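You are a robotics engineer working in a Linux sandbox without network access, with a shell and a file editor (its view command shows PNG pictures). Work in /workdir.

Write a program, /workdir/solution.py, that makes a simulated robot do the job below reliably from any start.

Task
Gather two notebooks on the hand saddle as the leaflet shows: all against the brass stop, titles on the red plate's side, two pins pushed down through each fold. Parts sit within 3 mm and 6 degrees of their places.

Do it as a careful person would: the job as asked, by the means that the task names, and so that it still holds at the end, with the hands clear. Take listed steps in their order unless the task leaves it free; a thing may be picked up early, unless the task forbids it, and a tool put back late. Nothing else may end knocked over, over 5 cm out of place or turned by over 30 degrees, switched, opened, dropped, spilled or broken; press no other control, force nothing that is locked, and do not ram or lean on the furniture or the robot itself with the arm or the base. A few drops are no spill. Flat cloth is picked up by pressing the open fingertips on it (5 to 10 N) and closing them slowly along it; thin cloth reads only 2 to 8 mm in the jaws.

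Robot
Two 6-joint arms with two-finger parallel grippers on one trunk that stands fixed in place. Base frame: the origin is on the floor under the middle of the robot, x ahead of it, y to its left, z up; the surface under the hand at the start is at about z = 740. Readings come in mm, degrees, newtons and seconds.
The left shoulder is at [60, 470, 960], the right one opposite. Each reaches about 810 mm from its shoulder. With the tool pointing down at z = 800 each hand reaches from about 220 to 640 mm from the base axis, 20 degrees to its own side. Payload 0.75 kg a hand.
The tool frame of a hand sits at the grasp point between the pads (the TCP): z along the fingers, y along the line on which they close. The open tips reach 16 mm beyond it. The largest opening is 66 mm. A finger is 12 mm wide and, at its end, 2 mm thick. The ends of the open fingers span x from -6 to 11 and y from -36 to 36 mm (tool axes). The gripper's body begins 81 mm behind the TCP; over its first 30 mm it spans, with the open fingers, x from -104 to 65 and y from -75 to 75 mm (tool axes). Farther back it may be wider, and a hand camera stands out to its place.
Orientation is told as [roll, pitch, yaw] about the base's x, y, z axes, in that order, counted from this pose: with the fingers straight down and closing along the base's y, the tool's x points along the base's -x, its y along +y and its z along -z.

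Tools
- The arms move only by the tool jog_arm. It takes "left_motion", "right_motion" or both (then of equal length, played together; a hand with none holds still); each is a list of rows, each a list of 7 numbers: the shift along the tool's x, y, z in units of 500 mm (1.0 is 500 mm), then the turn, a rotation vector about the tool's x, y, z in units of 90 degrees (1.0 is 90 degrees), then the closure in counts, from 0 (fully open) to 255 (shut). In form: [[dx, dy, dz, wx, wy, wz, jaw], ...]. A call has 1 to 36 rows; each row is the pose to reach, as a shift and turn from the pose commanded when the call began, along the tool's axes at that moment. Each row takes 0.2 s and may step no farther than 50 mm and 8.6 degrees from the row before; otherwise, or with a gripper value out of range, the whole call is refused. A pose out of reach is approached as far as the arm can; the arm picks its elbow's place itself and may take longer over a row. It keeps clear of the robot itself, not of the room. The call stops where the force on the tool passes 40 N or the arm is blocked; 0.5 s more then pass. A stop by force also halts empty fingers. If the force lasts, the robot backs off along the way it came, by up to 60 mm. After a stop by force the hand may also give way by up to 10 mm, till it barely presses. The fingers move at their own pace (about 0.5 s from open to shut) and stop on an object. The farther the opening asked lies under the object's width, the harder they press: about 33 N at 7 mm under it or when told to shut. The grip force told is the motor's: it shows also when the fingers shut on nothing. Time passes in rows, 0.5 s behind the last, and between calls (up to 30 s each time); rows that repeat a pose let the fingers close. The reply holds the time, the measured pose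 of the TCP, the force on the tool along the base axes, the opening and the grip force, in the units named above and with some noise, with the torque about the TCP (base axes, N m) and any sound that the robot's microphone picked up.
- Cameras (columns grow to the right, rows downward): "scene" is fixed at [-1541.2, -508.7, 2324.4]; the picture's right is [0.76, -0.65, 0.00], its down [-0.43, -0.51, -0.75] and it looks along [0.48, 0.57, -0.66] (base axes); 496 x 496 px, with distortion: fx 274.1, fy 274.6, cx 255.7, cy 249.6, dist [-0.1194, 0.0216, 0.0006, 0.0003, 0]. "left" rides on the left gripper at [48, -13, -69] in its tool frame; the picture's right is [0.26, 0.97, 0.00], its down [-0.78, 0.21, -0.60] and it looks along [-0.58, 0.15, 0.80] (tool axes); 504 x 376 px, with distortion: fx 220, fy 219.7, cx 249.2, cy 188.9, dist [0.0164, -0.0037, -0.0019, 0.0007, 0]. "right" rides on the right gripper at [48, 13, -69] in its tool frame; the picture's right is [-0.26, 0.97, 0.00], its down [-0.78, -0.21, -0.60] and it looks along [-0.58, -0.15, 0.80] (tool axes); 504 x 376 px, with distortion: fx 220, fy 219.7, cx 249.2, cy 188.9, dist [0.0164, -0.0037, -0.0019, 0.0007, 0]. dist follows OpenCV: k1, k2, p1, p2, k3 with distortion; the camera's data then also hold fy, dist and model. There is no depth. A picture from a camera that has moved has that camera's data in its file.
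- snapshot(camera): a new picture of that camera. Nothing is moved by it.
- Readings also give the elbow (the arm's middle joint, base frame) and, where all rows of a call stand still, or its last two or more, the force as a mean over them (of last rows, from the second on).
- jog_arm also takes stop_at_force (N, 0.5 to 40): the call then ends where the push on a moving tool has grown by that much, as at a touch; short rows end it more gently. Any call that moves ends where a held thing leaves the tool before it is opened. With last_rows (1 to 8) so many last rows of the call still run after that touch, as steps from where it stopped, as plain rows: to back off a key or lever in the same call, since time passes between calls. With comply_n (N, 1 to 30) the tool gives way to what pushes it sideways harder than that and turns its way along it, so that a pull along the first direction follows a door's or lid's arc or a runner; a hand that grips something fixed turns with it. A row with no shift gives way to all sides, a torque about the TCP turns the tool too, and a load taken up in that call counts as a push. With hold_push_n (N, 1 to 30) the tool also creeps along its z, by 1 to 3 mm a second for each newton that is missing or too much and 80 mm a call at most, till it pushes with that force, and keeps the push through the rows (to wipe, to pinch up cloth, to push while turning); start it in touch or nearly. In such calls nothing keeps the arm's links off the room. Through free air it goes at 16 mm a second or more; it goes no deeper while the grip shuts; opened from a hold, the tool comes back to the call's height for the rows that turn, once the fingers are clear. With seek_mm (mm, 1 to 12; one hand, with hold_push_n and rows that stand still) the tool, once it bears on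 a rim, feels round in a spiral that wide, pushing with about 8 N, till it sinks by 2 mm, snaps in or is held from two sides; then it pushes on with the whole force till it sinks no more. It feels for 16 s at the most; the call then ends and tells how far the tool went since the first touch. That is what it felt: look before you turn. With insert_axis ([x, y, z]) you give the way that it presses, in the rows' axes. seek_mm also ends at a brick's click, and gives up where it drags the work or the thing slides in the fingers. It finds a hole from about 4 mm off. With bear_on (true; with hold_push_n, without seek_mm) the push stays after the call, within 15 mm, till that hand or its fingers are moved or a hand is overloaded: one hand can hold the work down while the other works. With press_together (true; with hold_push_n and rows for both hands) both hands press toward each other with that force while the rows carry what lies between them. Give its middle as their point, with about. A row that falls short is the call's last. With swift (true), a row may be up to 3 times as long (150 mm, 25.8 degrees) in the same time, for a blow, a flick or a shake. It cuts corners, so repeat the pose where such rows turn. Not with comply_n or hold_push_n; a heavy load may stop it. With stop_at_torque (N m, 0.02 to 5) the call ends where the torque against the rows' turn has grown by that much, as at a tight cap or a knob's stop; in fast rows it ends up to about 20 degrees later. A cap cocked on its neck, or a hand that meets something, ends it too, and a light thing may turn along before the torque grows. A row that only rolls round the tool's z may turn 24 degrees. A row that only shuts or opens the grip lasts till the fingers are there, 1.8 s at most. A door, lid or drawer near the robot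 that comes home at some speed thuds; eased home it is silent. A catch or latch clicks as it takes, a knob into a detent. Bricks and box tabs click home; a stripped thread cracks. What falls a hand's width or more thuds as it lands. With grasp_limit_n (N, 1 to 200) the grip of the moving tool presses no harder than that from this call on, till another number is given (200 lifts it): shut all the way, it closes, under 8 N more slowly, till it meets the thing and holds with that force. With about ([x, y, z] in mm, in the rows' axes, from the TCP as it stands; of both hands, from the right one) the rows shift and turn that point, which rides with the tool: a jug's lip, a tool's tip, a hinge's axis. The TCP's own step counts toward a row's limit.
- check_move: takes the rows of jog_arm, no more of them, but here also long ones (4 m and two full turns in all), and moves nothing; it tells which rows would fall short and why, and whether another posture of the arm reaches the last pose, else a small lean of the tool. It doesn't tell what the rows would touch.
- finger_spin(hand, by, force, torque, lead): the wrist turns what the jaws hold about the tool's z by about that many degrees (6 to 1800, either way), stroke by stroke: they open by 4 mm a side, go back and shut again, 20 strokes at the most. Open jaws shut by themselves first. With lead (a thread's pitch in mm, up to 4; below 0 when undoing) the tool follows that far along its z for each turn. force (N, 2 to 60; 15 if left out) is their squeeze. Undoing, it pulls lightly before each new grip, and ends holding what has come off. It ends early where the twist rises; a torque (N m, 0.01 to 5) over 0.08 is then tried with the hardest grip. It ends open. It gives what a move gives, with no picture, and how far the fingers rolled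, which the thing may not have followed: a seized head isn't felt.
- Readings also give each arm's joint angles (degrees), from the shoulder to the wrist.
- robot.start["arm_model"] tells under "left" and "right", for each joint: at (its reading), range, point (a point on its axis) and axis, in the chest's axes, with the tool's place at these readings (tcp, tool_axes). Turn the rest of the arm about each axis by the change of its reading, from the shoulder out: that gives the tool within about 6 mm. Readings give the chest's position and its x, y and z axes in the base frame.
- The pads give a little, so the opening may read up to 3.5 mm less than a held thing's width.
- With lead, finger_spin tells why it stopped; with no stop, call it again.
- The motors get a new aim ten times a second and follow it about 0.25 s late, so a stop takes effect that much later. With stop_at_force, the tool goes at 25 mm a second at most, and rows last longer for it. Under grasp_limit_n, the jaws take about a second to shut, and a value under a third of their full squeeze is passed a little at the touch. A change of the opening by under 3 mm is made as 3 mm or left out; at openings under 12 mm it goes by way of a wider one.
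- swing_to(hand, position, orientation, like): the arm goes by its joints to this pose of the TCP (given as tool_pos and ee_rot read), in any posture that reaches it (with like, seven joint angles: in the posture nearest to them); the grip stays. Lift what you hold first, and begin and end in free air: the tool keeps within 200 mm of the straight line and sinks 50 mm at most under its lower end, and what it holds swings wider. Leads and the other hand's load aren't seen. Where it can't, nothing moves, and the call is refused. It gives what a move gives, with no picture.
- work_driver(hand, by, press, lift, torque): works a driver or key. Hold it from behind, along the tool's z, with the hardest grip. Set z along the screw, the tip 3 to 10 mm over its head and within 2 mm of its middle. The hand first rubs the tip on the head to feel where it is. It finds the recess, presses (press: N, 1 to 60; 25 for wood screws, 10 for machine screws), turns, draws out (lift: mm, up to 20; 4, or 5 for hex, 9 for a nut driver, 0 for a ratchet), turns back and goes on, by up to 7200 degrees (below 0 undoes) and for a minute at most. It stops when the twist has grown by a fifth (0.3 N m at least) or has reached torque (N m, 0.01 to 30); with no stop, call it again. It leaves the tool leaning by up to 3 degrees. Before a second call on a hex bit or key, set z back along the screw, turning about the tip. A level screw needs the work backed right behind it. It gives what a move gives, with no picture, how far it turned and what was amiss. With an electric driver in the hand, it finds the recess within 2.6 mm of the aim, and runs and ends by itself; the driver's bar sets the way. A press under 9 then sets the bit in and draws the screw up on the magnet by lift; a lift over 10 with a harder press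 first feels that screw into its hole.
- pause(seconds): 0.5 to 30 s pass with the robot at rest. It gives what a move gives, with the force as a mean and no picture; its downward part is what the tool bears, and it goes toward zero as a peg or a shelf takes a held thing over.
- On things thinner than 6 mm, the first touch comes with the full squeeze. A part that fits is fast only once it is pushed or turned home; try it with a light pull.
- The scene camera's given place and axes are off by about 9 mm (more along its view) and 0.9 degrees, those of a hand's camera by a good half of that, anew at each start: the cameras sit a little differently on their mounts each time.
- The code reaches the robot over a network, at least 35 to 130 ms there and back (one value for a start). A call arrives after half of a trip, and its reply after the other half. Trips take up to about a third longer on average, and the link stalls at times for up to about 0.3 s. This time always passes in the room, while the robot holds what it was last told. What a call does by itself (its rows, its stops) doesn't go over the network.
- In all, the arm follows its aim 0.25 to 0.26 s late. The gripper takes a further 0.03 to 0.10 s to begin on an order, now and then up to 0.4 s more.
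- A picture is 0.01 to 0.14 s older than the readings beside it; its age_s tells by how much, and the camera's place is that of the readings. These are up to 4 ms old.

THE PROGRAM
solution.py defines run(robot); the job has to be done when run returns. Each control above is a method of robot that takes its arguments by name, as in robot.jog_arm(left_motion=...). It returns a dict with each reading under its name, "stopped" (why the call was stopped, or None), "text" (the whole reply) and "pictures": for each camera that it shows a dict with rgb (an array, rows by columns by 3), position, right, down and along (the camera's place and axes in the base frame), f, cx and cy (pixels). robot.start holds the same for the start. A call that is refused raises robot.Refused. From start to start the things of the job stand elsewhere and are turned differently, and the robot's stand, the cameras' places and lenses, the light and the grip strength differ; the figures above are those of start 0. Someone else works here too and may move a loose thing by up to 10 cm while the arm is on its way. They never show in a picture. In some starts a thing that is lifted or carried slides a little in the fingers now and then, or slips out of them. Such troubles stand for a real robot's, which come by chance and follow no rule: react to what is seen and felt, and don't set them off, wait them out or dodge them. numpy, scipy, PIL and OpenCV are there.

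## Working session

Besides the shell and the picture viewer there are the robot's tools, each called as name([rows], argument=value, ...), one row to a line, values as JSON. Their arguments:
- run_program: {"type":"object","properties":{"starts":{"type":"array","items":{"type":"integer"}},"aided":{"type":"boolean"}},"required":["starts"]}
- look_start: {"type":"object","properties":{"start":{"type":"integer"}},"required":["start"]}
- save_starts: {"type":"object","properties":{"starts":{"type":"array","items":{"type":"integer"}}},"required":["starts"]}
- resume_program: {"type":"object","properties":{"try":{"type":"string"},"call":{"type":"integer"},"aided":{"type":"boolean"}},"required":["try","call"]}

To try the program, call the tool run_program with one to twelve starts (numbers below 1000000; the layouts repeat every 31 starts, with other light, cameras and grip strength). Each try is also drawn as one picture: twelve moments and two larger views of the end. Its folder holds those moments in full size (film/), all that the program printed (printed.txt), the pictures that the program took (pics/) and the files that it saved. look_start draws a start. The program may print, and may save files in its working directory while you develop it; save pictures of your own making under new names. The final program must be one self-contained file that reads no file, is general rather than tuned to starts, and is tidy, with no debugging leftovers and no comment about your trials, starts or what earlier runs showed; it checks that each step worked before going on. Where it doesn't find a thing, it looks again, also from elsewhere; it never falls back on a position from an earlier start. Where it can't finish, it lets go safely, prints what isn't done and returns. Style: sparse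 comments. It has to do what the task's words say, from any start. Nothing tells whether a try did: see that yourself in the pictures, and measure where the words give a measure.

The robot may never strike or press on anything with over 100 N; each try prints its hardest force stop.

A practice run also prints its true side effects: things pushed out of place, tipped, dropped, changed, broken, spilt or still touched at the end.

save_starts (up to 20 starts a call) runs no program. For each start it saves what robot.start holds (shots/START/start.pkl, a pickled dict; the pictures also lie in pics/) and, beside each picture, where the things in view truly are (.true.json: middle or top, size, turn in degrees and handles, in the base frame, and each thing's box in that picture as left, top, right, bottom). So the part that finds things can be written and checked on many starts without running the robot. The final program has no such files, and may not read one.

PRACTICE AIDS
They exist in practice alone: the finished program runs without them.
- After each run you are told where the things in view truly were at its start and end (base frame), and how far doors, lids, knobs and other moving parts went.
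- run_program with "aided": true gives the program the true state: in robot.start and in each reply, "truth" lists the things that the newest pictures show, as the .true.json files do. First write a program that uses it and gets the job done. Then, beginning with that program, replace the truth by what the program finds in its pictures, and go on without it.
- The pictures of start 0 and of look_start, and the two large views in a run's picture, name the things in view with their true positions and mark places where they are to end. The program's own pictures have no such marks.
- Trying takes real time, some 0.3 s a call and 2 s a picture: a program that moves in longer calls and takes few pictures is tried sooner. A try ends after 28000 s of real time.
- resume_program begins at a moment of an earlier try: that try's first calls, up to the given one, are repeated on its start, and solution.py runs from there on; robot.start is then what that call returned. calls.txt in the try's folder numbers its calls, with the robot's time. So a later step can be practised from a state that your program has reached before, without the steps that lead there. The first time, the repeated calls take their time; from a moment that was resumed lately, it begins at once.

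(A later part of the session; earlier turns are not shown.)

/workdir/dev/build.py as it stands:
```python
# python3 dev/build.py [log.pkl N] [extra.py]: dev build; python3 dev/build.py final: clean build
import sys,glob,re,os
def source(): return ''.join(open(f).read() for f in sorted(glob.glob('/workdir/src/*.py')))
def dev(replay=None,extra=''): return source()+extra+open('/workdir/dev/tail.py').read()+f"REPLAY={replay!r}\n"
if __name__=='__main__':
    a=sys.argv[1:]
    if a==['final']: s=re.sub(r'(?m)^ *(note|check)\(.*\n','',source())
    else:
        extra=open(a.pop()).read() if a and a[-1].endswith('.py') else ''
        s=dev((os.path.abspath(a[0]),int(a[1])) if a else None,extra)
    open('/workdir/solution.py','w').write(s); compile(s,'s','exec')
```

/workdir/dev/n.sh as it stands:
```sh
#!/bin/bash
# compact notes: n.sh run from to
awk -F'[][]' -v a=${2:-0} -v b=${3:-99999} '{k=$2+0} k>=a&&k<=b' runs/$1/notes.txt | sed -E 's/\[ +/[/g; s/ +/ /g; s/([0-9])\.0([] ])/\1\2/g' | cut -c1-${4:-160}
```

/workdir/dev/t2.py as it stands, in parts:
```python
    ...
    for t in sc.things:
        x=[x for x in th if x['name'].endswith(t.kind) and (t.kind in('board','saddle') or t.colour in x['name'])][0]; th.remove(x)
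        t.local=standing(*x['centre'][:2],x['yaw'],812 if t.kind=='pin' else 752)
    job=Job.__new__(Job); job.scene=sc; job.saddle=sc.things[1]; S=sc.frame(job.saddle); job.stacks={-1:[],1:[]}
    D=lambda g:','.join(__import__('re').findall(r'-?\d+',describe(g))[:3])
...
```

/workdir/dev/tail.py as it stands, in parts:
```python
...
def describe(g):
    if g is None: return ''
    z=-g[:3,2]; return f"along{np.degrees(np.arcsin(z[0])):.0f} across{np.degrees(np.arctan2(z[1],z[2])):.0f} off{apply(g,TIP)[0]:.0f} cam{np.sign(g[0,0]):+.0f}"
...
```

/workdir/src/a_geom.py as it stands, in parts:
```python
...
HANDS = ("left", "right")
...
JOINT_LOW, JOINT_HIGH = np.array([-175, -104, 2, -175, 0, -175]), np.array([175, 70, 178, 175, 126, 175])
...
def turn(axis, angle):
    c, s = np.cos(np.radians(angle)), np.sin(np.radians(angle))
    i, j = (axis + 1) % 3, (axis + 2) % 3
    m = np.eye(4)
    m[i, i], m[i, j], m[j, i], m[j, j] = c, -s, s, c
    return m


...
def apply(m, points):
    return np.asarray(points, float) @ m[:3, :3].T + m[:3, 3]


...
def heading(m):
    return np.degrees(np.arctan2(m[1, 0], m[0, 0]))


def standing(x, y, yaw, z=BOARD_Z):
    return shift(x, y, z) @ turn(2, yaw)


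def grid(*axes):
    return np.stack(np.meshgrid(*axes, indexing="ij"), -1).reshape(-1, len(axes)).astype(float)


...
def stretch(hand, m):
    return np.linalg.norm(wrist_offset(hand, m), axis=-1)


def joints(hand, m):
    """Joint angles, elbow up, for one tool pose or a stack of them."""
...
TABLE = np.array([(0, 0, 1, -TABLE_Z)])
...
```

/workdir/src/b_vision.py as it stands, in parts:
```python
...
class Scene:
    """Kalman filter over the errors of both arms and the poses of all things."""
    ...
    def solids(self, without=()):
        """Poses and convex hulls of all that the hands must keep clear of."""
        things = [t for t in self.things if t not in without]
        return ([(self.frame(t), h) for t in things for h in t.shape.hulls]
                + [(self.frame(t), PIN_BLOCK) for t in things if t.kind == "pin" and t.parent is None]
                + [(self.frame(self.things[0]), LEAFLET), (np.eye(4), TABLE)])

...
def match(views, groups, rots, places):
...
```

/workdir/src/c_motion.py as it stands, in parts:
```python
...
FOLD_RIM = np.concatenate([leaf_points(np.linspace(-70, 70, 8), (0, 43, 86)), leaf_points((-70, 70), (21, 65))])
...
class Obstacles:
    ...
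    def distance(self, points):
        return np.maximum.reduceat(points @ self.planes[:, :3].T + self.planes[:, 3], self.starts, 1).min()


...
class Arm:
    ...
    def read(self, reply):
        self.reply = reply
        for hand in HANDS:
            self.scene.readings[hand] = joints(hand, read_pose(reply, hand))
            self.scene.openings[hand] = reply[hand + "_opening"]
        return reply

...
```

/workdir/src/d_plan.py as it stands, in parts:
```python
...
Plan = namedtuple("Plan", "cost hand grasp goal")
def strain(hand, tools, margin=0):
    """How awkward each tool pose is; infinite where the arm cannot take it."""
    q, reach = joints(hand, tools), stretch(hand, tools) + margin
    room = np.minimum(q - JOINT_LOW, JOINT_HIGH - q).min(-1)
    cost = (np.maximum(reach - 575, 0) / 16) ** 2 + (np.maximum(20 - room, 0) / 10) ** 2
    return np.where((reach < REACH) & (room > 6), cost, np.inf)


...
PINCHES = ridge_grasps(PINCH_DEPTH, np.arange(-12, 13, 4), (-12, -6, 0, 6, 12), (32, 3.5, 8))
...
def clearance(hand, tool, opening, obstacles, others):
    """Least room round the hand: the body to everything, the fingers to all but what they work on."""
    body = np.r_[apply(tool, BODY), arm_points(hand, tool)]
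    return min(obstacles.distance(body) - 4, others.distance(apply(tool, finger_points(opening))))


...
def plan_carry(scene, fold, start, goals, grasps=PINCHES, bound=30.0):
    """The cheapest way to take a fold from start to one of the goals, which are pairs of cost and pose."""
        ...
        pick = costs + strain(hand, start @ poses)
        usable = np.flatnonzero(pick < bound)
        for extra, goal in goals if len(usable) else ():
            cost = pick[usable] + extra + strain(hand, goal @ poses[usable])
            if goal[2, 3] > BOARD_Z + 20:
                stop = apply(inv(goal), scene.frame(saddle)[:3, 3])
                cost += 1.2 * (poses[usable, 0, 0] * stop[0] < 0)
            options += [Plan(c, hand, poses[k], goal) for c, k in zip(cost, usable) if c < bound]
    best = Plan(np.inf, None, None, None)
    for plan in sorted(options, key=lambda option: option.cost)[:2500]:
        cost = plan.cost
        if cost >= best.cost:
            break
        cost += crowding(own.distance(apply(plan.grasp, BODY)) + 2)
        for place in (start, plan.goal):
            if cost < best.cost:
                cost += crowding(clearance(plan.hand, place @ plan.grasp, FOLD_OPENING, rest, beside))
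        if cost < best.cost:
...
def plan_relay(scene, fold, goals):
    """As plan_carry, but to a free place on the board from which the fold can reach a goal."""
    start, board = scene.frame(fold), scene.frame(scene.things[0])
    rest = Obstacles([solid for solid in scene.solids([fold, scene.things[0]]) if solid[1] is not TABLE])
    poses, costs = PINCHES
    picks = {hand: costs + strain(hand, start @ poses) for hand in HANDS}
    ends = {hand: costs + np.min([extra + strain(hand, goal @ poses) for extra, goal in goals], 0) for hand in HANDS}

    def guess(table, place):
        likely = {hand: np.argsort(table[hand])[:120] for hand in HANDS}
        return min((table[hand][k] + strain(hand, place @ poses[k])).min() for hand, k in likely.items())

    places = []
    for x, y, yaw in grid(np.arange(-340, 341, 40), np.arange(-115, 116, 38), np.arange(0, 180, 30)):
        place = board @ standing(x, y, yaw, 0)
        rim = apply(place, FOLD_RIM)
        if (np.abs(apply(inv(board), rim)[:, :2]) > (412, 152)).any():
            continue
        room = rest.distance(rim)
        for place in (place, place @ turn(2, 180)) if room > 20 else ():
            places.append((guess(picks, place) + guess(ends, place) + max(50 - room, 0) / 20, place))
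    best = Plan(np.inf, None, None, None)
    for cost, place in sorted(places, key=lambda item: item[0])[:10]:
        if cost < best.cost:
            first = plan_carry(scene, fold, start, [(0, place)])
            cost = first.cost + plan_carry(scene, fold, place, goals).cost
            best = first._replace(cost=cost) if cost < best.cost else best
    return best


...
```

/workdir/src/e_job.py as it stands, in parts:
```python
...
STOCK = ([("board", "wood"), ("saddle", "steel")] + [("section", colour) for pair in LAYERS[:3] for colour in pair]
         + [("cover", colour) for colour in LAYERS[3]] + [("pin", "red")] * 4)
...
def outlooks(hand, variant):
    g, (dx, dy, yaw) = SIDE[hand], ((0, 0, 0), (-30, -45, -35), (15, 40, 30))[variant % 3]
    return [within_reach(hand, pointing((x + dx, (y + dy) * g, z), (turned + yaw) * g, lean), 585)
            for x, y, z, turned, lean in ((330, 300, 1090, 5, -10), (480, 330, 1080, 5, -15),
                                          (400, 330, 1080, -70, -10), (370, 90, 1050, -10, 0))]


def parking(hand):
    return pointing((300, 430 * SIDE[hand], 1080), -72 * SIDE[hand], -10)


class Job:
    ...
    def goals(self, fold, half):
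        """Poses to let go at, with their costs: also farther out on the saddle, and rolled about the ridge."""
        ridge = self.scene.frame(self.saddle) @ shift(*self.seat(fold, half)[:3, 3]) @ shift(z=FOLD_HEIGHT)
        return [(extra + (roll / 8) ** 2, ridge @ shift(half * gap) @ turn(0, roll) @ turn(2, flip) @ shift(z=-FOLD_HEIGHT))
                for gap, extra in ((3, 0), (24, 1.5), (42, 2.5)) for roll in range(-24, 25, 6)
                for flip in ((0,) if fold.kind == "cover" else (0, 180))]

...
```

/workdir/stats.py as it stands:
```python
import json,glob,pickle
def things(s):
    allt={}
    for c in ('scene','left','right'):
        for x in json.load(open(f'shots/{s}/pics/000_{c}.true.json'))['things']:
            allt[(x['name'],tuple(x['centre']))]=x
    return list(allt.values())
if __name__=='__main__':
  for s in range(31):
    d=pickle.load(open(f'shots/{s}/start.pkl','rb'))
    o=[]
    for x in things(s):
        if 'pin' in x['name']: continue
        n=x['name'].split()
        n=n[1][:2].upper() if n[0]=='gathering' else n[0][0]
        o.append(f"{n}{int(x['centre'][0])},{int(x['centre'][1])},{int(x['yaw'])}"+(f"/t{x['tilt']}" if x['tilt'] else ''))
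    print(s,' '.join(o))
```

```bash
cd /workdir; python3 - <<'EOF'
s=open('dev/t2.py').read()
s=s.replace("x=[x for x in th if x['name'].endswith(t.kind) and (t.kind in('board','saddle') or t.colour in x['name'])][0]; th.remove(x)","x=[x for x in th if x['name'].endswith(t.kind) and (t.kind in('board','saddle') or t.colour in x['name'])]\n        if not x: continue\n        x=x[0]; th.remove(x)")
open('dev/t2.py','w').write(s)
EOF
OMP_NUM_THREADS=1 python3 dev/t2.py 14 ; python3 - <<'EOF'
import sys; sys.path[:0]=['/workdir/dev','/workdir']
import build; exec(build.dev())
for h in HANDS:
    for v in range(3): print(h,v,[(round(stretch(h,m)),int(np.minimum(joints(h,m)-JOINT_LOW,JOINT_HIGH-joints(h,m)).min())) for m in outlooks(h,v)+[parking(h)]])
from stats import things as truth
sc=Scene(STOCK); th=list(truth(14))
for t in sc.things:
    x=[x for x in th if x['name'].endswith(t.kind) and (t.kind in('board','saddle') or t.colour in x['name'])]
    if not x: continue
    x=x[0]; th.remove(x); t.local=standing(*x['centre'][:2],x['yaw'],812 if t.kind=='pin' else 752)
f=min([t for t in sc.things if t.colour=='white'],key=lambda t:t.local[1,3])
P,C=PINCHES; c=C+strain('right',f.local@P); rest=Obstacles(sc.solids([f]))
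for k in np.argsort(c)[:8]: print(describe(P[k]),round(c[k],1),round(stretch('right',f.local@P[k])),round(clearance('right',f.local@P[k],40,rest,rest)))
print(np.isfinite(c).sum())
EOF
```

```text
14 wFAIL wL4 yL11(-5,-8,2;r12) yL13(-30,-4,4;r24) bR13>L13(-30,-4,4;r24) bL5(-25,-4,4;r12) tL5(-25,-4,4;r12) pR13>L13(-30,-4,4;r24) 5s
left 0 [(477, 22), (582, 5), (504, 23), (570, 25), (410, 27)]
left 1 [(483, 21), (576, 6), (489, 28), (585, 21), (410, 27)]
left 2 [(466, 25), (575, 10), (511, 21), (552, 28), (410, 27)]
right 0 [(477, 22), (582, 5), (504, 23), (570, 25), (410, 27)]
right 1 [(483, 21), (576, 6), (489, 28), (585, 21), (410, 27)]
right 2 [(466, 25), (575, 10), (511, 21), (552, 28), (410, 27)]
along-40 across-4 off4 cam+1 6.0 594 0
along-45 across-4 off3 cam+1 6.1 591 -5
along-45 across-4 off3 cam-1 6.2 592 27
along-40 across-4 off4 cam-1 6.2 595 32
along-40 across-4 off-2 cam+1 6.3 592 0
along-35 across-4 off4 cam+1 6.3 597 12
along-40 across-4 off-2 cam-1 6.4 593 28
along-45 across-4 off-3 cam+1 6.4 590 -7
215
```

```bash
cd /workdir; cat > /tmp/p.py <<'EOF'
import sys; sys.path[:0]=['/workdir/dev','/workdir']
import build; exec(build.dev().replace("            best = first._replace(cost=cost) if cost","            print(place[:2,3],round(heading(place)),first.cost,cost)\n            best = first._replace(cost=cost) if cost").replace("    best = Plan(np.inf, None, None, None)\n    for cost, place in","    print(len(places),sorted(round(p[0],1) for p in places)[:20])\n    best = Plan(np.inf, None, None, None)\n    for cost, place in"))
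from stats import things as truth
sc=Scene(STOCK); th=list(truth(14))
for t in sc.things:
    x=[x for x in th if x['name'].endswith(t.kind) and (t.kind in('board','saddle') or t.colour in x['name'])]
    if not x: continue
    x=x[0]; th.remove(x); t.local=standing(*x['centre'][:2],x['yaw'],812 if t.kind=='pin' else 752)
f=min([t for t in sc.things if t.colour=='white'],key=lambda t:t.local[1,3])
job=Job.__new__(Job); job.scene=sc; job.saddle=sc.things[1]; job.stacks={-1:[],1:[]}
print(plan_relay(sc,f,job.goals(f,1)).cost, [(t.colour,t.local[:2,3]) for t in sc.things if t.kind=='pin'])
EOF
sed -i 's/round(p\[0\],1)/np.round(p[0],1)/' /tmp/p.py; OMP_NUM_THREADS=1 python3 /tmp/p.py
```

```text
6 [inf, inf, inf, inf, inf, inf]
inf [('red', array([432.0, 131.0])), ('red', array([432.0,  81.0])), ('red', array([487.0, 130.0])), ('red', array([-3000.0,     0.0]))]
```

```bash
cd /workdir; python3 - <<'EOF'
s=open('src/d_plan.py').read()
s=s.replace("grid(np.arange(-340, 341, 40), np.arange(-115, 116, 38), np.arange(0, 180, 30))","grid(np.arange(-240, 241, 20), np.arange(-120, 121, 15), np.arange(0, 180, 22.5))")
s=s.replace("if room > 20 else ()","if room > 12 else ()").replace("max(50 - room, 0) / 20","(max(45 - room, 0) / 18) ** 2")
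s=s.replace('''    def guess(table, place):
        likely = {hand: np.argsort(table[hand])[:120] for hand in HANDS}
        return min((table[hand][k] + strain(hand, place @ poses[k])).min() for hand, k in likely.items())
''','''    def guess(table, place):
        likely = {hand: np.argsort(table[hand])[:120] for hand in HANDS if np.isfinite(table[hand]).any()}
        return min([(table[hand][k] + strain(hand, place @ poses[k])).min() for hand, k in likely.items()], default=np.inf)
''')
open('src/d_plan.py','w').write(s)
EOF
(OMP_NUM_THREADS=1 python3 dev/t2.py 14 5 17 6 & OMP_NUM_THREADS=1 python3 dev/t2.py 18 23 11 26 8; wait)
```

```text
14 wFAIL wL4 yL11(-5,-8,2;r12) yL13(-30,-4,4;r24) bR13>L13(-30,-4,4;r24) bL5(-25,-4,4;r12) tL5(-25,-4,4;r12) pR13>L13(-30,-4,4;r24) 8s
18 wR13(-15,4,5;r24) wL0 yL1 yL11(-50,-0,-9;r0) bR13(-15,4,5;r24) bL0 pR1>L1 tL11(50,-0,9;r0) 17s
23 wR6(45,-4,-3;r6) wL0 yL0 yR6(35,-4,-4;r12) bR5(45,-0,-3;r12) bL0 tL0 pR5(45,-0,-3;r12) 6s
11 wR1 wL3 yL3 yR1 bR1 bL3 pR4>L4 tL2>R1 3s
26 wR1 wL3 yL3 yR0 bR0 bL3 pR3>L3 tL2>R0 3s
5 wR8>L7(-45,-0,-9;r6) wL0 yL1 yL7(45,-0,9;r6) bR7>L7(-45,-0,-9;r6) bL0 pR1>L1 tL6(45,-0,3;r6) 22s
8 wR2 wL1 yL2 yR2 bR2 bL1 tL1 pR2>R2 1s
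17 wR8(45,-0,-3;r12)s6 wL1 yL1 yR8(45,-0,-3;r12)s6 bR8(45,-0,-3;r12)s6 bL1 tL1 pR8(45,-0,-3;r12)s6 4s
6 wR2 wL5(-25,-4,4;r12) yL5(-25,-4,4;r12) yR2 bR2 bL5(-30,-4,4;r12) tL5(-30,-4,4;r12) pR2 1s
```

```bash
cd /workdir; OMP_NUM_THREADS=1 python3 /tmp/p.py | cut -c1-200
```

```text
10 [inf, inf, inf, inf, inf, inf, inf, inf, inf, inf]
inf [('red', array([432.0, 131.0])), ('red', array([432.0,  81.0])), ('red', array([487.0, 130.0])), ('red', array([-3000.0,     0.0]))]
```

```bash
cd /workdir; cat >> /tmp/p.py <<'EOF'
rest = Obstacles([solid for solid in sc.solids([f, sc.things[0]]) if solid[1] is not TABLE]); goals=job.goals(f,1)
for x,y,yaw in [(529,-22,-91),(529,-10,-91),(535,0,-100),(530,-10,-80),(545,20,-91),(545,40,-91),(548,60,-91),(548,100,-91),(548,150,-91)]:
    pl=standing(x,y,yaw); a=min((plan_carry(sc,f,f.local,[(0,pl@turn(2,k))]) for k in (0,180)),key=lambda p:p.cost); b=plan_carry(sc,f,pl,goals)
    print(x,y,yaw,round(rest.distance(apply(pl,FOLD_RIM))),a.cost,describe(a.grasp),b.cost,describe(b.grasp))
for half in (1,-1): print(half,plan_carry(sc,f,standing(450,330,-90),job.goals(f,half))[:2])
EOF
OMP_NUM_THREADS=1 python3 /tmp/p.py | cut -c1-200
```

```text
10 [inf, inf, inf, inf, inf, inf, inf, inf, inf, inf]
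inf [('red', array([432.0, 131.0])), ('red', array([432.0,  81.0])), ('red', array([487.0, 130.0])), ('red', array([-3000.0,     0.0]))]
529 -22 -91 13 7.448630135927527 along-35 across-4 off-2 cam-1 14.834836885133347 along-40 across-4 off-2 cam-1
529 -10 -91 13 8.000238517381662 along-40 across-4 off-2 cam-1 14.351103242463983 along-40 across-4 off-2 cam-1
535 0 -100 4 6.949632473499588 along-40 across-4 off4 cam-1 15.585959071312553 along-35 across-8 off-2 cam+1
530 -10 -80 7 inf  13.724389895937716 along-35 across-4 off4 cam+1
545 20 -91 0 10.249590157429443 along-50 across-4 off-3 cam-1 14.09683866213217 along-35 across-4 off4 cam+1
545 40 -91 0 inf  13.637062807138912 along-30 across-4 off-2 cam-1
548 60 -91 0 inf  13.432685704074354 along-25 across-4 off-2 cam-1
548 100 -91 1 inf  13.221750840113646 along-25 across-4 off-2 cam-1
548 150 -91 6 inf  13.221750840113646 along-25 across-4 off-2 cam-1
1 (13.24473595793758, 'left')
-1 (4.4933615786676055, 'left')
```

```bash
cd /workdir; python3 - <<'EOF'
s=open('src/d_plan.py').read()
s=s.replace("grid(np.arange(-240, 241, 20), np.arange(-120, 121, 15), np.arange(0, 180, 22.5))","grid(np.arange(-240, 241, 30), np.arange(-120, 121, 10), np.arange(0, 180, 22.5))")
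s=s.replace("if room > 12 else ()","if room > 7 else ()")
open('src/d_plan.py','w').write(s)
EOF
(OMP_NUM_THREADS=1 python3 dev/t2.py 14 5 & OMP_NUM_THREADS=1 python3 dev/t2.py 18 11 26 ; wait); python3 dev/build.py
```

```text
14 wR22>L14(40,4,2;r18) wL4 yL11(-5,-8,2;r12) yL13(-30,-4,4;r24) bR13>L13(-30,-4,4;r24) bL5(-25,-4,4;r12) tL5(-25,-4,4;r12) pR13>L13(-30,-4,4;r24) 9s
18 wR13(-15,4,5;r24) wL0 yL1 yL11(-50,-0,-9;r0) bR13(-15,4,5;r24) bL0 pR1>L1 tL11(50,-0,9;r0) 17s
11 wR1 wL3 yL3 yR1 bR1 bL3 pR3>L3 tL1>R1 3s
26 wR1 wL3 yL3 yR0 bR0 bL3 pR4>L4 tL2>R0 3s
5 wR8>L7(-45,-0,-9;r6) wL0 yL1 yL7(45,-0,9;r6) bR7>L7(-45,-0,-9;r6) bL0 pR1>L1 tL6(45,-0,3;r6) 22s
```

run_program(starts=[2,4,5,3,17,9], aided=true)

```text
start 2: the program ran to its end; ended at 1890 s after 1217 calls; force stops 1, the hardest at 40 N; side effects: none; picture: runs/029_start2/film.png
truly, at the start (base frame, mm): gathering saddle middle [522.0, 53.0, 824.0], turned -85.0 degrees; white folded section middle [330.0, 357.0, 795.0], turned -85.0 degrees; white folded section middle [591.0, -233.0, 795.0], turned -85.0 degrees; yellow folded section middle [370.0, -111.0, 795.0], turned -85.0 degrees; yellow folded section middle [526.0, 378.0, 795.0], turned 88.0 degrees; blue folded section middle [437.0, 336.0, 795.0], turned -85.0 degrees; blue folded section middle [409.0, -350.0, 795.0], turned 95.0 degrees; teal folded cover middle [351.0, 164.0, 795.0], turned -179.0 degrees; purple folded cover middle [496.0, -216.0, 795.0], turned -99.0 degrees; red register pin middle [334.0, 60.0, 782.0], turned -85.0 degrees; red register pin middle [338.0, 11.0, 782.0], turned -85.0 degrees; red register pin middle [389.0, 65.0, 782.0], turned -85.0 degrees; red register pin middle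 [393.0, 15.0, 782.0], turned -85.0 degrees; gathering board middle [462.0, 47.0, 757.0], turned -85.0 degrees
truly, at the end (base frame, mm): gathering saddle middle [522.0, 53.0, 824.0], turned -85.0 degrees; white folded section middle [516.0, 126.0, 836.0], turned -85.0 degrees; white folded section middle [528.0, -21.0, 836.0], turned -85.0 degrees; yellow folded section middle [528.0, -21.0, 840.0], turned -85.0 degrees; yellow folded section middle [515.0, 130.0, 840.0], turned 95.0 degrees; blue folded section middle [437.0, 336.0, 795.0], turned -85.0 degrees; blue folded section middle [529.0, -24.0, 844.0], turned 95.0 degrees; teal folded cover middle [352.0, 164.0, 795.0], turned -179.0 degrees; purple folded cover middle [497.0, -216.0, 795.0], turned -99.0 degrees; red register pin middle [334.0, 60.0, 782.0], turned -85.0 degrees; red register pin middle [339.0, 10.0, 782.0], turned -85.0 degrees; red register pin middle [389.0, 65.0, 782.0], turned -85.0 degrees; red register pin middle [393.0, 15.0, 782.0], turned -85.0 degrees; address label middle [519.0, 705.0, 816.0], turned -90.0 degrees
truly, parts that move: brown mailer right inner wall turns from 90 (shut) to 0 (open) degrees: -0 at the start, -0 to -0 on the way, -0 at the end
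Not done, as a fold does not come up to the stop. Still to place: blue section, blue section, teal cover, purple cover, red pin, red pin, red pin, red pin
GOOD 3 bad yellow[-77   0  88]a0 blue[-289  -60   43]a0 blue[77  0 92]a0 teal[-125 -160   43]a94

start 4: the program ran to its end; ended at 914 s after 607 calls; force stops 0; side effects: none; picture: runs/029_start4/film.png
truly, at the start (base frame, mm): gathering saddle middle [497.0, -80.0, 824.0], turned -85.0 degrees; white folded section middle [342.0, 315.0, 795.0], turned -90.0 degrees; white folded section middle [615.0, -347.0, 794.0], turned 178.0 degrees; yellow folded section middle [325.0, -162.0, 795.0], turned -135.0 degrees; yellow folded section middle [595.0, 343.0, 795.0], turned 49.0 degrees; blue folded section middle [448.0, 335.0, 795.0], turned 113.0 degrees; blue folded section middle [340.0, -325.0, 795.0], turned -90.0 degrees; teal folded cover middle [370.0, 141.0, 795.0], turned -90.0 degrees; purple folded cover middle [461.0, -340.0, 795.0], turned -74.0 degrees; red register pin middle [320.0, 19.0, 782.0], turned -90.0 degrees; red register pin middle [320.0, -31.0, 782.0], turned -90.0 degrees; red register pin middle [375.0, 19.0, 782.0], turned -90.0 degrees; red register pin middle [375.0, -31.0, 782.0], turned -90.0 degrees; gathering board middle [446.0, -5.0, 757.0], turned -90.0 degrees
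truly, at the end (base frame, mm): gathering saddle middle [497.0, -80.0, 824.0], turned -85.0 degrees; white folded section middle [342.0, 315.0, 795.0], turned -90.0 degrees; white folded section middle [700.0, -179.0, 786.0], turned 107.0 degrees; yellow folded section middle [325.0, -162.0, 795.0], turned -135.0 degrees; yellow folded section middle [595.0, 343.0, 795.0], turned 49.0 degrees; blue folded section middle [448.0, 335.0, 795.0], turned 113.0 degrees; blue folded section middle [340.0, -325.0, 795.0], turned -90.0 degrees; teal folded cover middle [370.0, 141.0, 795.0], turned -90.0 degrees; purple folded cover middle [461.0, -340.0, 795.0], turned -74.0 degrees; red register pin middle [320.0, 19.0, 782.0], turned -90.0 degrees; red register pin middle [320.0, -31.0, 782.0], turned -90.0 degrees; red register pin middle [375.0, 19.0, 782.0], turned -90.0 degrees; red register pin middle [375.0, -31.0, 782.0], turned -90.0 degrees; address label middle [519.0, 705.0, 816.0], turned -90.0 degrees
Not done, as the white section cannot be reached. Still to place: white section, white section, yellow section, yellow section, blue section, blue section, teal cover, purple cover, red pin, red pin, red pin, red pin
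GOOD 0 bad white[-407 -120   43]a5 white[116 194  34]a69 yellow[  67 -178   43]a50 yellow[-413  134   43]a46

start 5: the program ran to its end; ended at 747 s after 491 calls; force stops 0; side effects: none; picture: runs/029_start5/film.png
truly, at the start (base frame, mm): gathering saddle middle [578.0, 67.0, 824.0], turned 118.0 degrees; white folded section middle [374.0, 365.0, 795.0], turned -88.0 degrees; white folded section middle [623.0, -238.0, 795.0], turned -92.0 degrees; yellow folded section middle [383.0, -79.0, 795.0], turned 85.0 degrees; yellow folded section middle [646.0, 410.0, 788.0], turned -82.0 degrees; blue folded section middle [504.0, 438.0, 795.0], turned 101.0 degrees; blue folded section middle [361.0, -316.0, 795.0], turned -70.0 degrees; teal folded cover middle [333.0, 169.0, 788.0], turned -97.0 degrees; purple folded cover middle [513.0, -349.0, 795.0], turned -60.0 degrees; red register pin middle [361.0, 68.0, 782.0], turned -88.0 degrees; red register pin middle [363.0, 18.0, 782.0], turned -88.0 degrees; red register pin middle [416.0, 70.0, 782.0], turned -88.0 degrees; red register pin middle [418.0, 20.0, 782.0], turned -88.0 degrees; gathering board middle [488.0, 48.0, 757.0], turned -88.0 degrees
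truly, at the end (base frame, mm): gathering saddle middle [578.0, 67.0, 824.0], turned 118.0 degrees; white folded section middle [362.0, 369.0, 795.0], turned -93.0 degrees; white folded section middle [613.0, 1.0, 836.0], turned -62.0 degrees; yellow folded section middle [383.0, -79.0, 795.0], turned 85.0 degrees; yellow folded section middle [646.0, 410.0, 788.0], turned -82.0 degrees; blue folded section middle [504.0, 438.0, 795.0], turned 101.0 degrees; blue folded section middle [361.0, -316.0, 795.0], turned -70.0 degrees; teal folded cover middle [333.0, 169.0, 788.0], turned -97.0 degrees; purple folded cover middle [513.0, -349.0, 795.0], turned -60.0 degrees; red register pin middle [361.0, 68.0, 782.0], turned -88.0 degrees; red register pin middle [363.0, 18.0, 782.0], turned -88.0 degrees; red register pin middle [416.0, 70.0, 782.0], turned -88.0 degrees; red register pin middle [418.0, 20.0, 782.0], turned -88.0 degrees
truly, parts that move: brown mailer right inner wall turns from 90 (shut) to 0 (open) degrees: -0 at the start, -0 to -0 on the way, -0 at the end
Not done, as the white section slipped out. Still to place: white section, yellow section, yellow section, blue section, blue section, teal cover, purple cover, red pin, red pin, red pin, red pin
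GOOD 1 bad white[368  49  43]a31 yellow[-37 241  43]a33 yellow[ 271 -221   36]a20 blue[ 362 -109   43]a17

start 3: the program ran to its end; ended at 494 s after 308 calls; force stops 0; side effects: none; picture: runs/029_start3/film.png
truly, at the start (base frame, mm): gathering saddle middle [505.0, -41.0, 824.0], turned -92.0 degrees; white folded section middle [343.0, 345.0, 795.0], turned -83.0 degrees; white folded section middle [609.0, -333.0, 788.0], turned 114.0 degrees; yellow folded section middle [357.0, -183.0, 795.0], turned -20.0 degrees; yellow folded section middle [615.0, 313.0, 788.0], turned -77.0 degrees; blue folded section middle [470.0, 301.0, 795.0], turned 59.0 degrees; blue folded section middle [331.0, -356.0, 795.0], turned -92.0 degrees; teal folded cover middle [371.0, 89.0, 795.0], turned 69.0 degrees; purple folded cover middle [437.0, -329.0, 795.0], turned -92.0 degrees; red register pin middle [320.0, -12.0, 782.0], turned -92.0 degrees; red register pin middle [318.0, -62.0, 782.0], turned -92.0 degrees; red register pin middle [375.0, -14.0, 782.0], turned -92.0 degrees; red register pin middle [373.0, -64.0, 782.0], turned -92.0 degrees; gathering board middle [445.0, -40.0, 757.0], turned -92.0 degrees
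truly, at the end (base frame, mm): gathering saddle middle [505.0, -41.0, 824.0], turned -92.0 degrees; white folded section middle [343.0, 345.0, 795.0], turned -83.0 degrees; white folded section middle [609.0, -333.0, 788.0], turned 114.0 degrees; yellow folded section middle [357.0, -183.0, 795.0], turned -20.0 degrees; yellow folded section middle [615.0, 313.0, 788.0], turned -77.0 degrees; blue folded section middle [470.0, 301.0, 795.0], turned 59.0 degrees; blue folded section middle [331.0, -356.0, 795.0], turned -92.0 degrees; teal folded cover middle [371.0, 89.0, 795.0], turned 69.0 degrees; purple folded cover middle [437.0, -329.0, 795.0], turned -92.0 degrees; red register pin middle [320.0, -12.0, 782.0], turned -92.0 degrees; red register pin middle [318.0, -62.0, 782.0], turned -92.0 degrees; red register pin middle [375.0, -14.0, 782.0], turned -92.0 degrees; red register pin middle [373.0, -64.0, 782.0], turned -92.0 degrees; brown mailer right inner wall middle [404.0, 694.0, 741.0], turned to -0.0 degrees (shut 90.0, open 0.0)
truly, parts that move: brown mailer right inner wall turns from 90 (shut) to 0 (open) degrees: -0 at the start, -0 to -0 on the way, -0 at the end
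Not done, as the white section cannot be reached. Still to place: white section, white section, yellow section, yellow section, blue section, blue section, teal cover, purple cover, red pin, red pin, red pin, red pin
GOOD 0 bad white[-380 -175   43]a9 white[288 114  36]a26 yellow[ 147 -143   43]a72 yellow[-358   98   36]a15

start 17: the program ran to its end; ended at 930 s after 599 calls; force stops 0; side effects: none; picture: runs/029_start17/film.png
truly, at the start (base frame, mm): gathering saddle middle [596.0, 67.0, 824.0], turned -87.0 degrees; white folded section middle [314.0, 261.0, 788.0], turned -81.0 degrees; white folded section middle [602.0, -293.0, 795.0], turned -102.0 degrees; yellow folded section middle [367.0, -144.0, 795.0], turned -176.0 degrees; yellow folded section middle [595.0, 411.0, 795.0], turned 7.0 degrees; blue folded section middle [456.0, 351.0, 795.0], turned 99.0 degrees; blue folded section middle [359.0, -317.0, 795.0], turned 112.0 degrees; teal folded cover middle [460.0, 186.0, 795.0], turned -98.0 degrees; purple folded cover middle [489.0, -261.0, 795.0], turned -87.0 degrees; red register pin middle [348.0, 46.0, 782.0], turned -87.0 degrees; red register pin middle [350.0, -3.0, 782.0], turned -87.0 degrees; red register pin middle [403.0, 49.0, 782.0], turned -87.0 degrees; red register pin middle [405.0, -1.0, 782.0], turned -87.0 degrees; gathering board middle [475.0, 29.0, 757.0], turned -87.0 degrees
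truly, at the end (base frame, mm): gathering saddle middle [596.0, 67.0, 824.0], turned -87.0 degrees; white folded section middle [592.0, 141.0, 836.0], turned 93.0 degrees; white folded section middle [600.0, -7.0, 836.0], turned -87.0 degrees; yellow folded section middle [600.0, -7.0, 840.0], turned -87.0 degrees; yellow folded section middle [592.0, 141.0, 840.0], turned -87.0 degrees; blue folded section middle [592.0, 141.0, 844.0], turned 93.0 degrees; blue folded section middle [600.0, -7.0, 844.0], turned 93.0 degrees; teal folded cover middle [592.0, 141.0, 848.0], turned -87.0 degrees; purple folded cover middle [600.0, -7.0, 848.0], turned -87.0 degrees; red register pin middle [601.0, -42.0, 879.0], turned -123.0 degrees; red register pin middle [594.0, 106.0, 879.0], turned -49.0 degrees; red register pin middle [598.0, 27.0, 879.0], turned -70.0 degrees; red register pin middle [591.0, 176.0, 879.0], turned -66.0 degrees; address label middle [519.0, 705.0, 816.0], turned -90.0 degrees
truly, parts that move: brown mailer right inner wall turns from 90 (shut) to 0 (open) degrees: -0 at the start, -0 to -0 on the way, -0 at the end; brown mailer right lid wing turns from 90 (shut) to 0 (open) degrees: 0 at the start, 0 to 0 on the way, 0 at the end; brown mailer right back ear turns from 90 (shut) to 0 (open) degrees: 0 at the start, 0 to 0 on the way, 0 at the end
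GOOD 11 bad

start 9: the program ran to its end; ended at 820 s after 516 calls; force stops 0; side effects: none; picture: runs/029_start9/film.png
truly, at the start (base frame, mm): gathering saddle middle [538.0, -16.0, 824.0], turned -70.0 degrees; white folded section middle [346.0, 304.0, 795.0], turned -91.0 degrees; white folded section middle [589.0, -259.0, 795.0], turned 178.0 degrees; yellow folded section middle [336.0, -166.0, 795.0], turned -91.0 degrees; yellow folded section middle [574.0, 338.0, 795.0], turned -142.0 degrees; blue folded section middle [450.0, 272.0, 795.0], turned -91.0 degrees; blue folded section middle [329.0, -365.0, 795.0], turned -114.0 degrees; teal folded cover middle [302.0, 134.0, 795.0], turned 102.0 degrees; purple folded cover middle [457.0, -331.0, 795.0], turned -88.0 degrees; red register pin middle [319.0, 9.0, 782.0], turned -91.0 degrees; red register pin middle [318.0, -41.0, 782.0], turned -91.0 degrees; red register pin middle [374.0, 8.0, 782.0], turned -91.0 degrees; red register pin middle [373.0, -42.0, 782.0], turned -91.0 degrees; gathering board middle [444.0, -18.0, 757.0], turned -91.0 degrees
truly, at the end (base frame, mm): gathering saddle middle [538.0, -16.0, 824.0], turned -70.0 degrees; white folded section middle [513.0, 54.0, 836.0], turned 110.0 degrees; white folded section middle [563.0, -86.0, 836.0], turned -70.0 degrees; yellow folded section middle [563.0, -86.0, 840.0], turned 110.0 degrees; yellow folded section middle [513.0, 54.0, 840.0], turned 110.0 degrees; blue folded section middle [513.0, 54.0, 844.0], turned -70.0 degrees; blue folded section middle [563.0, -86.0, 844.0], turned 110.0 degrees; teal folded cover middle [513.0, 54.0, 848.0], turned -70.0 degrees; purple folded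 cover middle [563.0, -86.0, 848.0], turned -70.0 degrees; red register pin middle [552.0, -52.0, 879.0], turned -119.0 degrees; red register pin middle [524.0, 21.0, 879.0], turned -81.0 degrees; red register pin middle [500.0, 87.0, 879.0], turned -70.0 degrees; red register pin middle [575.0, -118.0, 879.0], turned -110.0 degrees; address label middle [519.0, 705.0, 816.0], turned -90.0 degrees
GOOD 11 bad
```

```bash
cd /workdir; ls runs | tail -7; cat > dev/s.sh <<'EOF'
#!/bin/bash
# one-line-per-event digest: s.sh run [from to]
dev/n.sh $1 ${2:-0} ${3:-99999} 400 | awk '
/ pinch /{printf "%s%s ", ($3=="True"?"s":"d"), $4; next}
/ lifted /{printf ">%s ", $3; next}
/ plan /{printf "\n%s ", substr($0,1,75); next}
/TROUBLE/{sub(/TROUBLE (the )?/,""); printf "!!%s ", $0; next}
/STOPPED/{printf "%s%s ", $1, ($0~/left the tool/?"LEFT":"STOP"); next}
/ survey /{printf "%sSV ", $1; next}
/ MISS/{printf "MISS "; next}
/ left /{match($0,/est\[[^]]*\]/); e=substr($0,RSTART,RLENGTH); match($0,/true\[[^]]*\]/); printf "%s%s ", e, substr($0,RSTART,RLENGTH); next}
/ odd /{o++; next}
END{print "odd",o}'
EOF
chmod +x dev/s.sh; for s in 3 5 4; do echo "== $s"; dev/s.sh 029_start$s | cut -c1-330 | head -16; done
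```

```text
028_start5
029_start17
029_start2
029_start3
029_start4
029_start5
029_start9
== 3
[19]SV 
[19] plan white section 1 None inf inf None !![19] white section cannot be reached [37]SV [55]SV 
[55] plan white section 1 None inf inf None !![55] white section cannot be reached [73]SV 
[73] plan white section 1 None inf inf None !![73] white section cannot be reached [91]SV [109]SV 
[109] plan white section 1 None inf inf None !![109] white section cannot be reached [127]SV 
[127] plan white section 1 None inf inf None !![127] white section cannot be reached [145]SV [163]SV 
[163] plan white section 1 None inf inf None !![163] white section cannot be reached [181]SV 
[181] plan white section 1 None inf inf None !![181] white section cannot be reached [199]SV [217]SV 
[217] plan white section 1 None inf inf None !![217] white section cannot be reached [235]SV 
[235] plan white section 1 None inf inf None !![235] white section cannot be reached [253]SV [271]SV 
[271] plan white section 1 None inf inf None !![271] white section cannot be reached [289]SV 
[289] plan white section 1 None inf inf None !![289] white section cannot be reached [307]SV 
[307] plan white section 1 None inf inf None !![307] white section cannot be reached odd 
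== 5
[19]SV 
[19] plan white section -1 right 25.7 7.7 along-25 across-0 off4 cam+1 [-0  s6.5 >5.0 d4 >4.0 
[44] plan white section -1 left 6.8 7.7 along45 across-0 off9 cam+1 [0 0 0  d4 >3.6 est[-76 0.1 84.2]true[-74.7 0.1 84] 
[72] slide plan white section left 4.8 along35 across8 off32 cam+1 est[-74.8 0.3 84.4]true[-73.8 -0.4 84] 
[86] plan white section 1 left 0.1 0.1 along10 across-0 off-3 cam-1 [0 0 0  d4 >3.2 [100]LEFT !![100] left arm was stopped on its way [122]SV 
[122] plan white section 1 left 0.1 0.1 along10 across-0 off-3 cam-1 [0 0 0 d3.6 >3.2 [134]LEFT !![134] left arm was stopped on its way [155]SV 
[155] plan white section 1 left 0.1 0.1 along10 across-0 off-3 cam-1 [0 0 0 d3.2 >3.2 [165]LEFT !![165] white section slipped out [186]SV 
[186] plan white section 1 left 0.1 0.1 along10 across-0 off-3 cam-1 [0 0 0 d4.7 d3.2 >3.2 [200]LEFT !![200] white section slipped out [221]SV 
[221] plan white section 1 left 0.1 0.1 along10 across-0 off-3 cam-1 [0 0 0 d3.2 [230]LEFT >0.0 s4.7 >4.3 d3.6 >3.2 [246]LEFT !![246] white section slipped out [267]SV 
[267] plan white section 1 left 0.1 0.1 along10 across-0 off-3 cam-1 [0 0 0 d3.6 >3.2 [279]LEFT !![279] left arm was stopped on its way [300]SV 
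[300] plan white section 1 left 0.1 0.1 along10 across-0 off-3 cam-1 [0 0 0 d4 >3.2 [312]LEFT !![312] left arm was stopped on its way [333]SV 
[333] plan white section 1 left 0.1 0.1 along10 across-0 off-3 cam-1 [0 0 0 d3.6 >3.2 !![345] white section slipped out [366]SV 
[366] plan white section 1 left 0.1 0.1 along10 across-0 off-3 cam-1 [0 0 0 d3.6 >3.2 [376]LEFT !![376] white section slipped out [397]SV 
[397] plan white section 1 left 0.1 0.1 along10 across-0 off-3 cam-1 [0 0 0 d3.2 [409]LEFT >0.0 s5.4 >5.0 d3.6 >3.2 [426]LEFT !![426] left arm was stopped on its way [447]SV 
[447] plan white section 1 left 0.1 0.1 along10 across-0 off-3 cam-1 [0 0 0 d3.2 >3.2 [457]LEFT !![457] white section slipped out [478]SV 
[478] plan white section 1 left 0.1 0.1 along10 across-0 off-3 cam-1 [0 0 0 d3.2 >3.2 [488]LEFT !![488] white section slipped out odd 1
== 4
[19]SV 
[19] plan white section 1 right 0.2 0.2 along-10 across-0 off3 cam-1 [0 0 0 s0 s3.4 s4.7 [39]LEFT >0.0 s5.3 [46]LEFT >0.0 s3.4 s4.4 [58]LEFT >0.0 s3.6 s4 s4.6 [80]LEFT >0.0 s5.4 [88]LEFT >0.0 s4.3 [93]LEFT >0.0 s2.2 !![101] fingers get no hold of the white section [122]SV 
[122] plan white section 1 right 0.3 0.3 along-15 across-0 off5 cam-1 [0 0  s5 [130]LEFT >0.0 s3.8 s3.6 s4.2 s3.7 s4.7 [157]LEFT >0.0 s5.5 [165]LEFT >0.0 s5.2 [171]LEFT >0.0 s5 [176]LEFT >0.0 [183]LEFT s0 s7.7 s3.8 !![196] fingers get no hold of the white section [217]SV [235]SV 
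[235] plan white section 1 right 0.2 0.2 along-10 across-0 off3 cam-1 [0 0  s0 s3.5 s4.1 s3.4 s3.5 s2.5 s1.9 s4.2 s3.4 s3.4 s4.6 [296]LEFT >0.0 s2.5 !![302] fingers get no hold of the white section [323]SV [341]SV 
[341] plan white section 1 right 0.3 0.3 along-15 across-0 off5 cam-1 [0 0  s3.5 s3.6 s5.3 >2.4 [366]LEFT !![366] right arm was stopped on its way [387]SV 
[387] plan white section 1 right 2.9 2.9 along-30 across-0 off-2 cam+1 [0 - s3.4 s4.3 >2.5 [405]LEFT !![405] right arm was stopped on its way [426]SV [444]SV 
[444] plan white section 1 None inf inf None !![444] white section cannot be reached [462]SV 
[462] plan white section 1 None inf inf None !![462] white section cannot be reached [480]SV [498]SV 
[498] plan white section 1 None inf inf None !![498] white section cannot be reached [516]SV 
[516] plan white section 1 None inf inf None !![516] white section cannot be reached [534]SV [552]SV 
[552] plan white section 1 None inf inf None !![552] white section cannot be reached [570]SV 
[570] plan white section 1 None inf inf None !![570] white section cannot be reached [588]SV [606]SV 
[606] plan white section 1 None inf inf None !![606] white section cannot be reached odd 
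```

```bash
cd /workdir; for s in 2 9 17; do echo "== $s"; dev/s.sh 029_start$s | sed -E 's/plan (\w+) \w+ -?1 (\w)\w+ [0-9.]+ [0-9.]+/\1 \2/; s/(cam[-+]1) \[[^sd]*/\1 /; s/ arm was stopped on its way//g' | cut -c1-260 | head -34; done
```

```text
== 2
[19]SV 
[19] white r along30 across-0 off-4 cam-1 section is not where it was [43]SV 
[43] white r along30 across-0 off-4 cam-1 s5.1 >2.4 [62]LEFT est[80.6 -0 84.7]true[81.2 -1.1 84] 
[65] slide plan white section right 1.3 along30 across-4 off14 cam-1 est[74.8 0.1 84]true[75.2 -0.6 84] 
[77] white l along-5 across-0 off2 cam+1 s5.1 [88]LEFT >0.0 s5.4 [94]LEFT >0.0 s6 >3.3 [112]LEFT est[-73.5 -0.1 84.2]true[-73.3 -0.6 84] 
[115] yellow l along-5 across-0 off2 cam+1 s3.9 s4.8 [132]LEFT >0.0 s5.1 [138]LEFT >0.0 s5.7 [144]LEFT >0.0 s4.5 [152]LEFT >0.0 s5.1 [158]LEFT >0.0 s5.1 [165]LEFT >0.0 s6 [171]LEFT >0.0 s5.4 [178]LEFT >0.0 s4.2 s4.8 [192]LEFT >0.0 s4.2 !![199] fingers get no h
[239] yellow l along-5 across-0 off2 cam+1 s3.6 s3.9 s5.4 [259]LEFT >0.0 s5.4 [266]LEFT >0.0 s5.4 [272]LEFT >0.0 s4.8 [278]LEFT >0.0 s4.8 [285]LEFT >0.0 s5.4 [291]LEFT >0.0 s4.5 [299]LEFT >0.0 s5.4 [307]LEFT >0.0 s5.4 [315]LEFT >0.0 s5.7 [323]LEFT >0.0 !![324]
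[381] yellow l along-5 across-0 off2 cam+1 s4.5 >2.7 [393]LEFT !![393] left [414]SV [432]SV [450]SV 
[450] yellow l along-5 across-0 off2 cam+1 s4.8 >3.3 [462]LEFT !![462] left [483]SV [501]SV [519]SV 
[519] yellow l along10 across-0 off-3 cam-1 s4.2 s3.9 s3.9 s3 s3.6 s5.7 [558]LEFT >0.0 s3.9 s4.5 [570]LEFT >0.0 s6.3 [578]STOP >0.0 s4.8 [585]LEFT >0.0 s3.9 s6.9 [600]LEFT >0.0 !![601] fingers get no hold of the yellow section [622]SV [640]SV [658]SV 
[658] yellow l along-5 across-0 off2 cam+1 s3.9 s4.8 [674]LEFT >0.0 s4.8 [679]LEFT >0.0 s5.1 [687]LEFT >0.0 s5.4 [695]LEFT >0.0 s4.2 s4.2 s6.3 [712]LEFT >0.0 s4.5 [719]LEFT >0.0 s5.4 [725]LEFT >0.0 s6 [733]LEFT >0.0 s5.1 [739]LEFT >0.0 !![740] fingers get no h
[797] yellow l along10 across-0 off-3 cam-1 s3.3 s3.3 s5.4 [821]LEFT >0.0 s4.2 s5.4 [833]LEFT >0.0 s5.1 [839]LEFT >0.0 s4.5 [847]LEFT >0.0 s4.8 [854]LEFT >0.0 s6.9 [862]LEFT >0.0 s5.7 [870]LEFT >0.0 s6.3 >3.3 [876]LEFT !![876] yellow section slipped out [897]S
[933] yellow l along15 across-0 off-5 cam-1 s5.7 >3.3 [948]LEFT est[-81.5 -0.1 88]true[-81.3 0.1 88] 
[951] slide plan yellow section left 0 along5 across-0 off-2 cam-1 est[-81.1 -0.3 88.7]true[-82.3 0.2 88] 
[964] slide plan yellow section left 0 along5 across-0 off-2 cam-1 est[-81.1 -0.2 88.7]true[-82.3 0.2 88] 
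[977] slide plan yellow section left 0 along5 across-0 off-2 cam-1 est[-75.2 -0.2 89.2]true[-77.3 -0.3 88] 
[990] yellow r along30 across-0 off-4 cam-1 s4.8 >2.4 [1012]LEFT est[79.9 -0.1 88.1]true[79.3 0.1 88] 
[1015] slide plan yellow section right 1.3 along30 across-4 off14 cam-1 est[77.6 0 88]true[76.2 -0.6 88] 
[1027] slide plan yellow section right 1.3 along30 across-4 off14 cam-1 est[75.5 -0.1 88.7]true[76.2 -0.6 88] 
[1040] slide plan yellow section right 1.3 along30 across-4 off14 cam-1 est[73.9 -0.1 88]true[74.2 -0.5 88] 
[1052] blue r along30 across-0 off-4 cam-1 s5.7 >2.1 [1070]LEFT est[79.6 -0.1 92.4]true[80.3 0 92] 
[1073] slide plan blue section right 1.3 along30 across-4 off14 cam-1 est[78.8 0 92.2]true[79.3 0.1 92] 
[1085] slide plan blue section right 1.3 along30 across-4 off14 cam-1 est[78.4 -0 92.2]true[79.3 0.1 92] 
[1100] slide plan blue section right 1.3 along30 across-4 off14 cam-1 est[78.9 -0.1 92.2]true[79.3 0.1 92] 
[1115] slide plan blue section right 1.3 along30 across-4 off14 cam-1 est[78.9 -0 92.3]true[79.3 0.1 92] 
[1130] slide plan blue section right 1.3 along30 across-4 off14 cam-1 est[77.6 -0 92.3]true[78.3 0.2 92] 
[1143] slide plan blue section right 1.3 along30 across-4 off14 cam-1 est[76.2 0 93.5]true[78.3 0.2 92] 
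[1157] slide plan blue section right 1.4 along30 across-4 off14 cam-1 est[75.8 -0.1 93.1]true[77.2 -0.7 92] 
[1170] slide plan blue section right 1.4 along30 across-4 off14 cam-1 est[75.6 -0.1 92.7]true[77.2 -0.7 92] 
[1182] slide plan blue section right 1.4 along30 across-4 off14 cam-1 est[75.8 -0.1 92.6]true[77.3 0.3 92] 
[1193] slide plan blue section right 1.4 along30 across-4 off14 cam-1 est[75.9 -0.1 93]true[77.3 0.3 92] 
[1204] slide plan blue section right 1.4 along30 across-4 off14 cam-1 est[76.2 -0 93.4]true[77.3 0.3 92] odd 2
== 9
[19]SV 
[19] white r along-25 across-0 off4 cam+1 s4.3 >3.5 est[74.4 0.1 84]true[74.7 0.5 84] 
[45] white l along-20 across-0 off5 cam+1 s4.3 >3.9 est[-74.1 0 84.1]true[-74.3 0.4 84] 
[71] yellow l along-20 across-0 off5 cam+1 s5.1 >4.3 d3.5 >3.5 est[-74.2 -0 88.3]true[-74.3 0.4 88] 
[108] yellow r along25 across-0 off-4 cam-1 d4.3 d2.3 d3.1 d3.1 d3.5 >3.5 est[75.2 -0.3 88.9]true[74.7 0.5 88] 
[151] blue r along25 across-0 off-4 cam-1 d3.1 d3.5 >3.5 est[74.4 -0 92.4]true[74.7 0.5 92] 
[181] blue l along20 across-0 off-5 cam-1 d5.1 d3.5 >3.5 est[-74.1 0.5 93.4]true[-74.3 0.4 92] 
[211] teal l along-20 across-0 off5 cam+1 d2 d2.3 d3.9 >3.9 est[-74.5 0.3 97.1]true[-76.6 0.2 96] 
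[250] purple r along25 across-0 off-4 cam-1 d4.3 d3.5 >3.5 est[76 0.2 94.6]true[74.3 -0.4 96] 
[280] slide plan purple cover right 2.6 along25 across-12 off14 cam-1 est[74.5 -0 96]true[74.7 0.5 96] 
[293] pin plan 39 right 0.5 along10 across-28 off39 cam+1 
[347] pin plan -39 left 0.6 along-30 across-19 off-39 cam-1 MISS 
[409] pin plan 109 right 0.2 along4 across-25 off109 cam+1 
[441] pin plan -109 left 0 along-17 across-10 off-109 cam-1 odd 1
== 17
[19]SV 
[19] white r along-45 across-0 off3 cam+1 s3.8 s4.9 >4.9 [40]LEFT d0 d3.5 >3.5 est[109.7 0.1 84]true[110.2 0.2 84] 
[61] slide plan white section right 5.8 along-40 across16 off-32 cam+1 est[75.1 -0 83.8]true[75.1 0.1 84] 
[72] white l along30 across-0 off-4 cam-1 d3.1 d3.1 d3.8 >3.8 est[-74.2 -0 83.9]true[-74.1 -0.1 84] 
[109] yellow l along-30 across-0 off4 cam+1 d3.1 d2.4 d3.5 >3.5 est[-74.3 -0.4 88.6]true[-74.1 -0.1 88] 
[145] yellow r along-45 across-0 off3 cam+1 d0 d1.8 d3.1 d2.4 d2.4 d3.1 d3.1 >3.1 est[115.5 0 88.1]true[115.2 -0 88] 
[204] slide plan yellow section right 5.8 along-40 across16 off-32 cam+1 est[74 0.1 88]true[74.1 0.1 88] 
[215] blue r along45 across-0 off-3 cam-1 d3.1 d3.5 >3.5 est[112.2 0.2 93.2]true[112.2 0.1 92] 
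[244] slide plan blue section right 5.8 along40 across-16 off32 cam-1 est[91.5 0.1 92.6]true[92.1 0.2 92] 
[255] slide plan blue section right 5.9 along40 across-16 off32 cam-1 est[74 0.1 92.5]true[74.1 0.1 92] 
[270] blue l along-30 across-0 off4 cam+1 d3.1 d3.1 d2.4 d3.1 d3.8 >3.8 est[-74 0.1 92.3]true[-74.1 -0.1 92] 
[318] teal l along-30 across-0 off4 cam+1 d2.4 d3.1 d3.1 d2.4 d3.5 >3.5 est[-74 -0.1 95.9]true[-74.1 -0.1 96] 
[369] purple r along50 across-0 off-3 cam-1 d2.4 d3.1 d3.5 >3.5 est[111.5 -0.1 96.8]true[111.2 0.2 96] 
[404] slide plan purple cover right 5.9 along40 across-16 off32 cam-1 est[73.8 -0.1 95.9]true[74.1 0.1 96] 
[419] pin plan 39 left 3.1 along-38 across-27 off39 cam-1 
[478] pin plan -39 left 0.4 along-19 across-24 off-39 cam-1 
[517] pin plan 109 right 1.8 along27 across-37 off109 cam+1 
[563] pin plan -109 left 0.1 along-12 across-22 off-109 cam-1 odd 3
```

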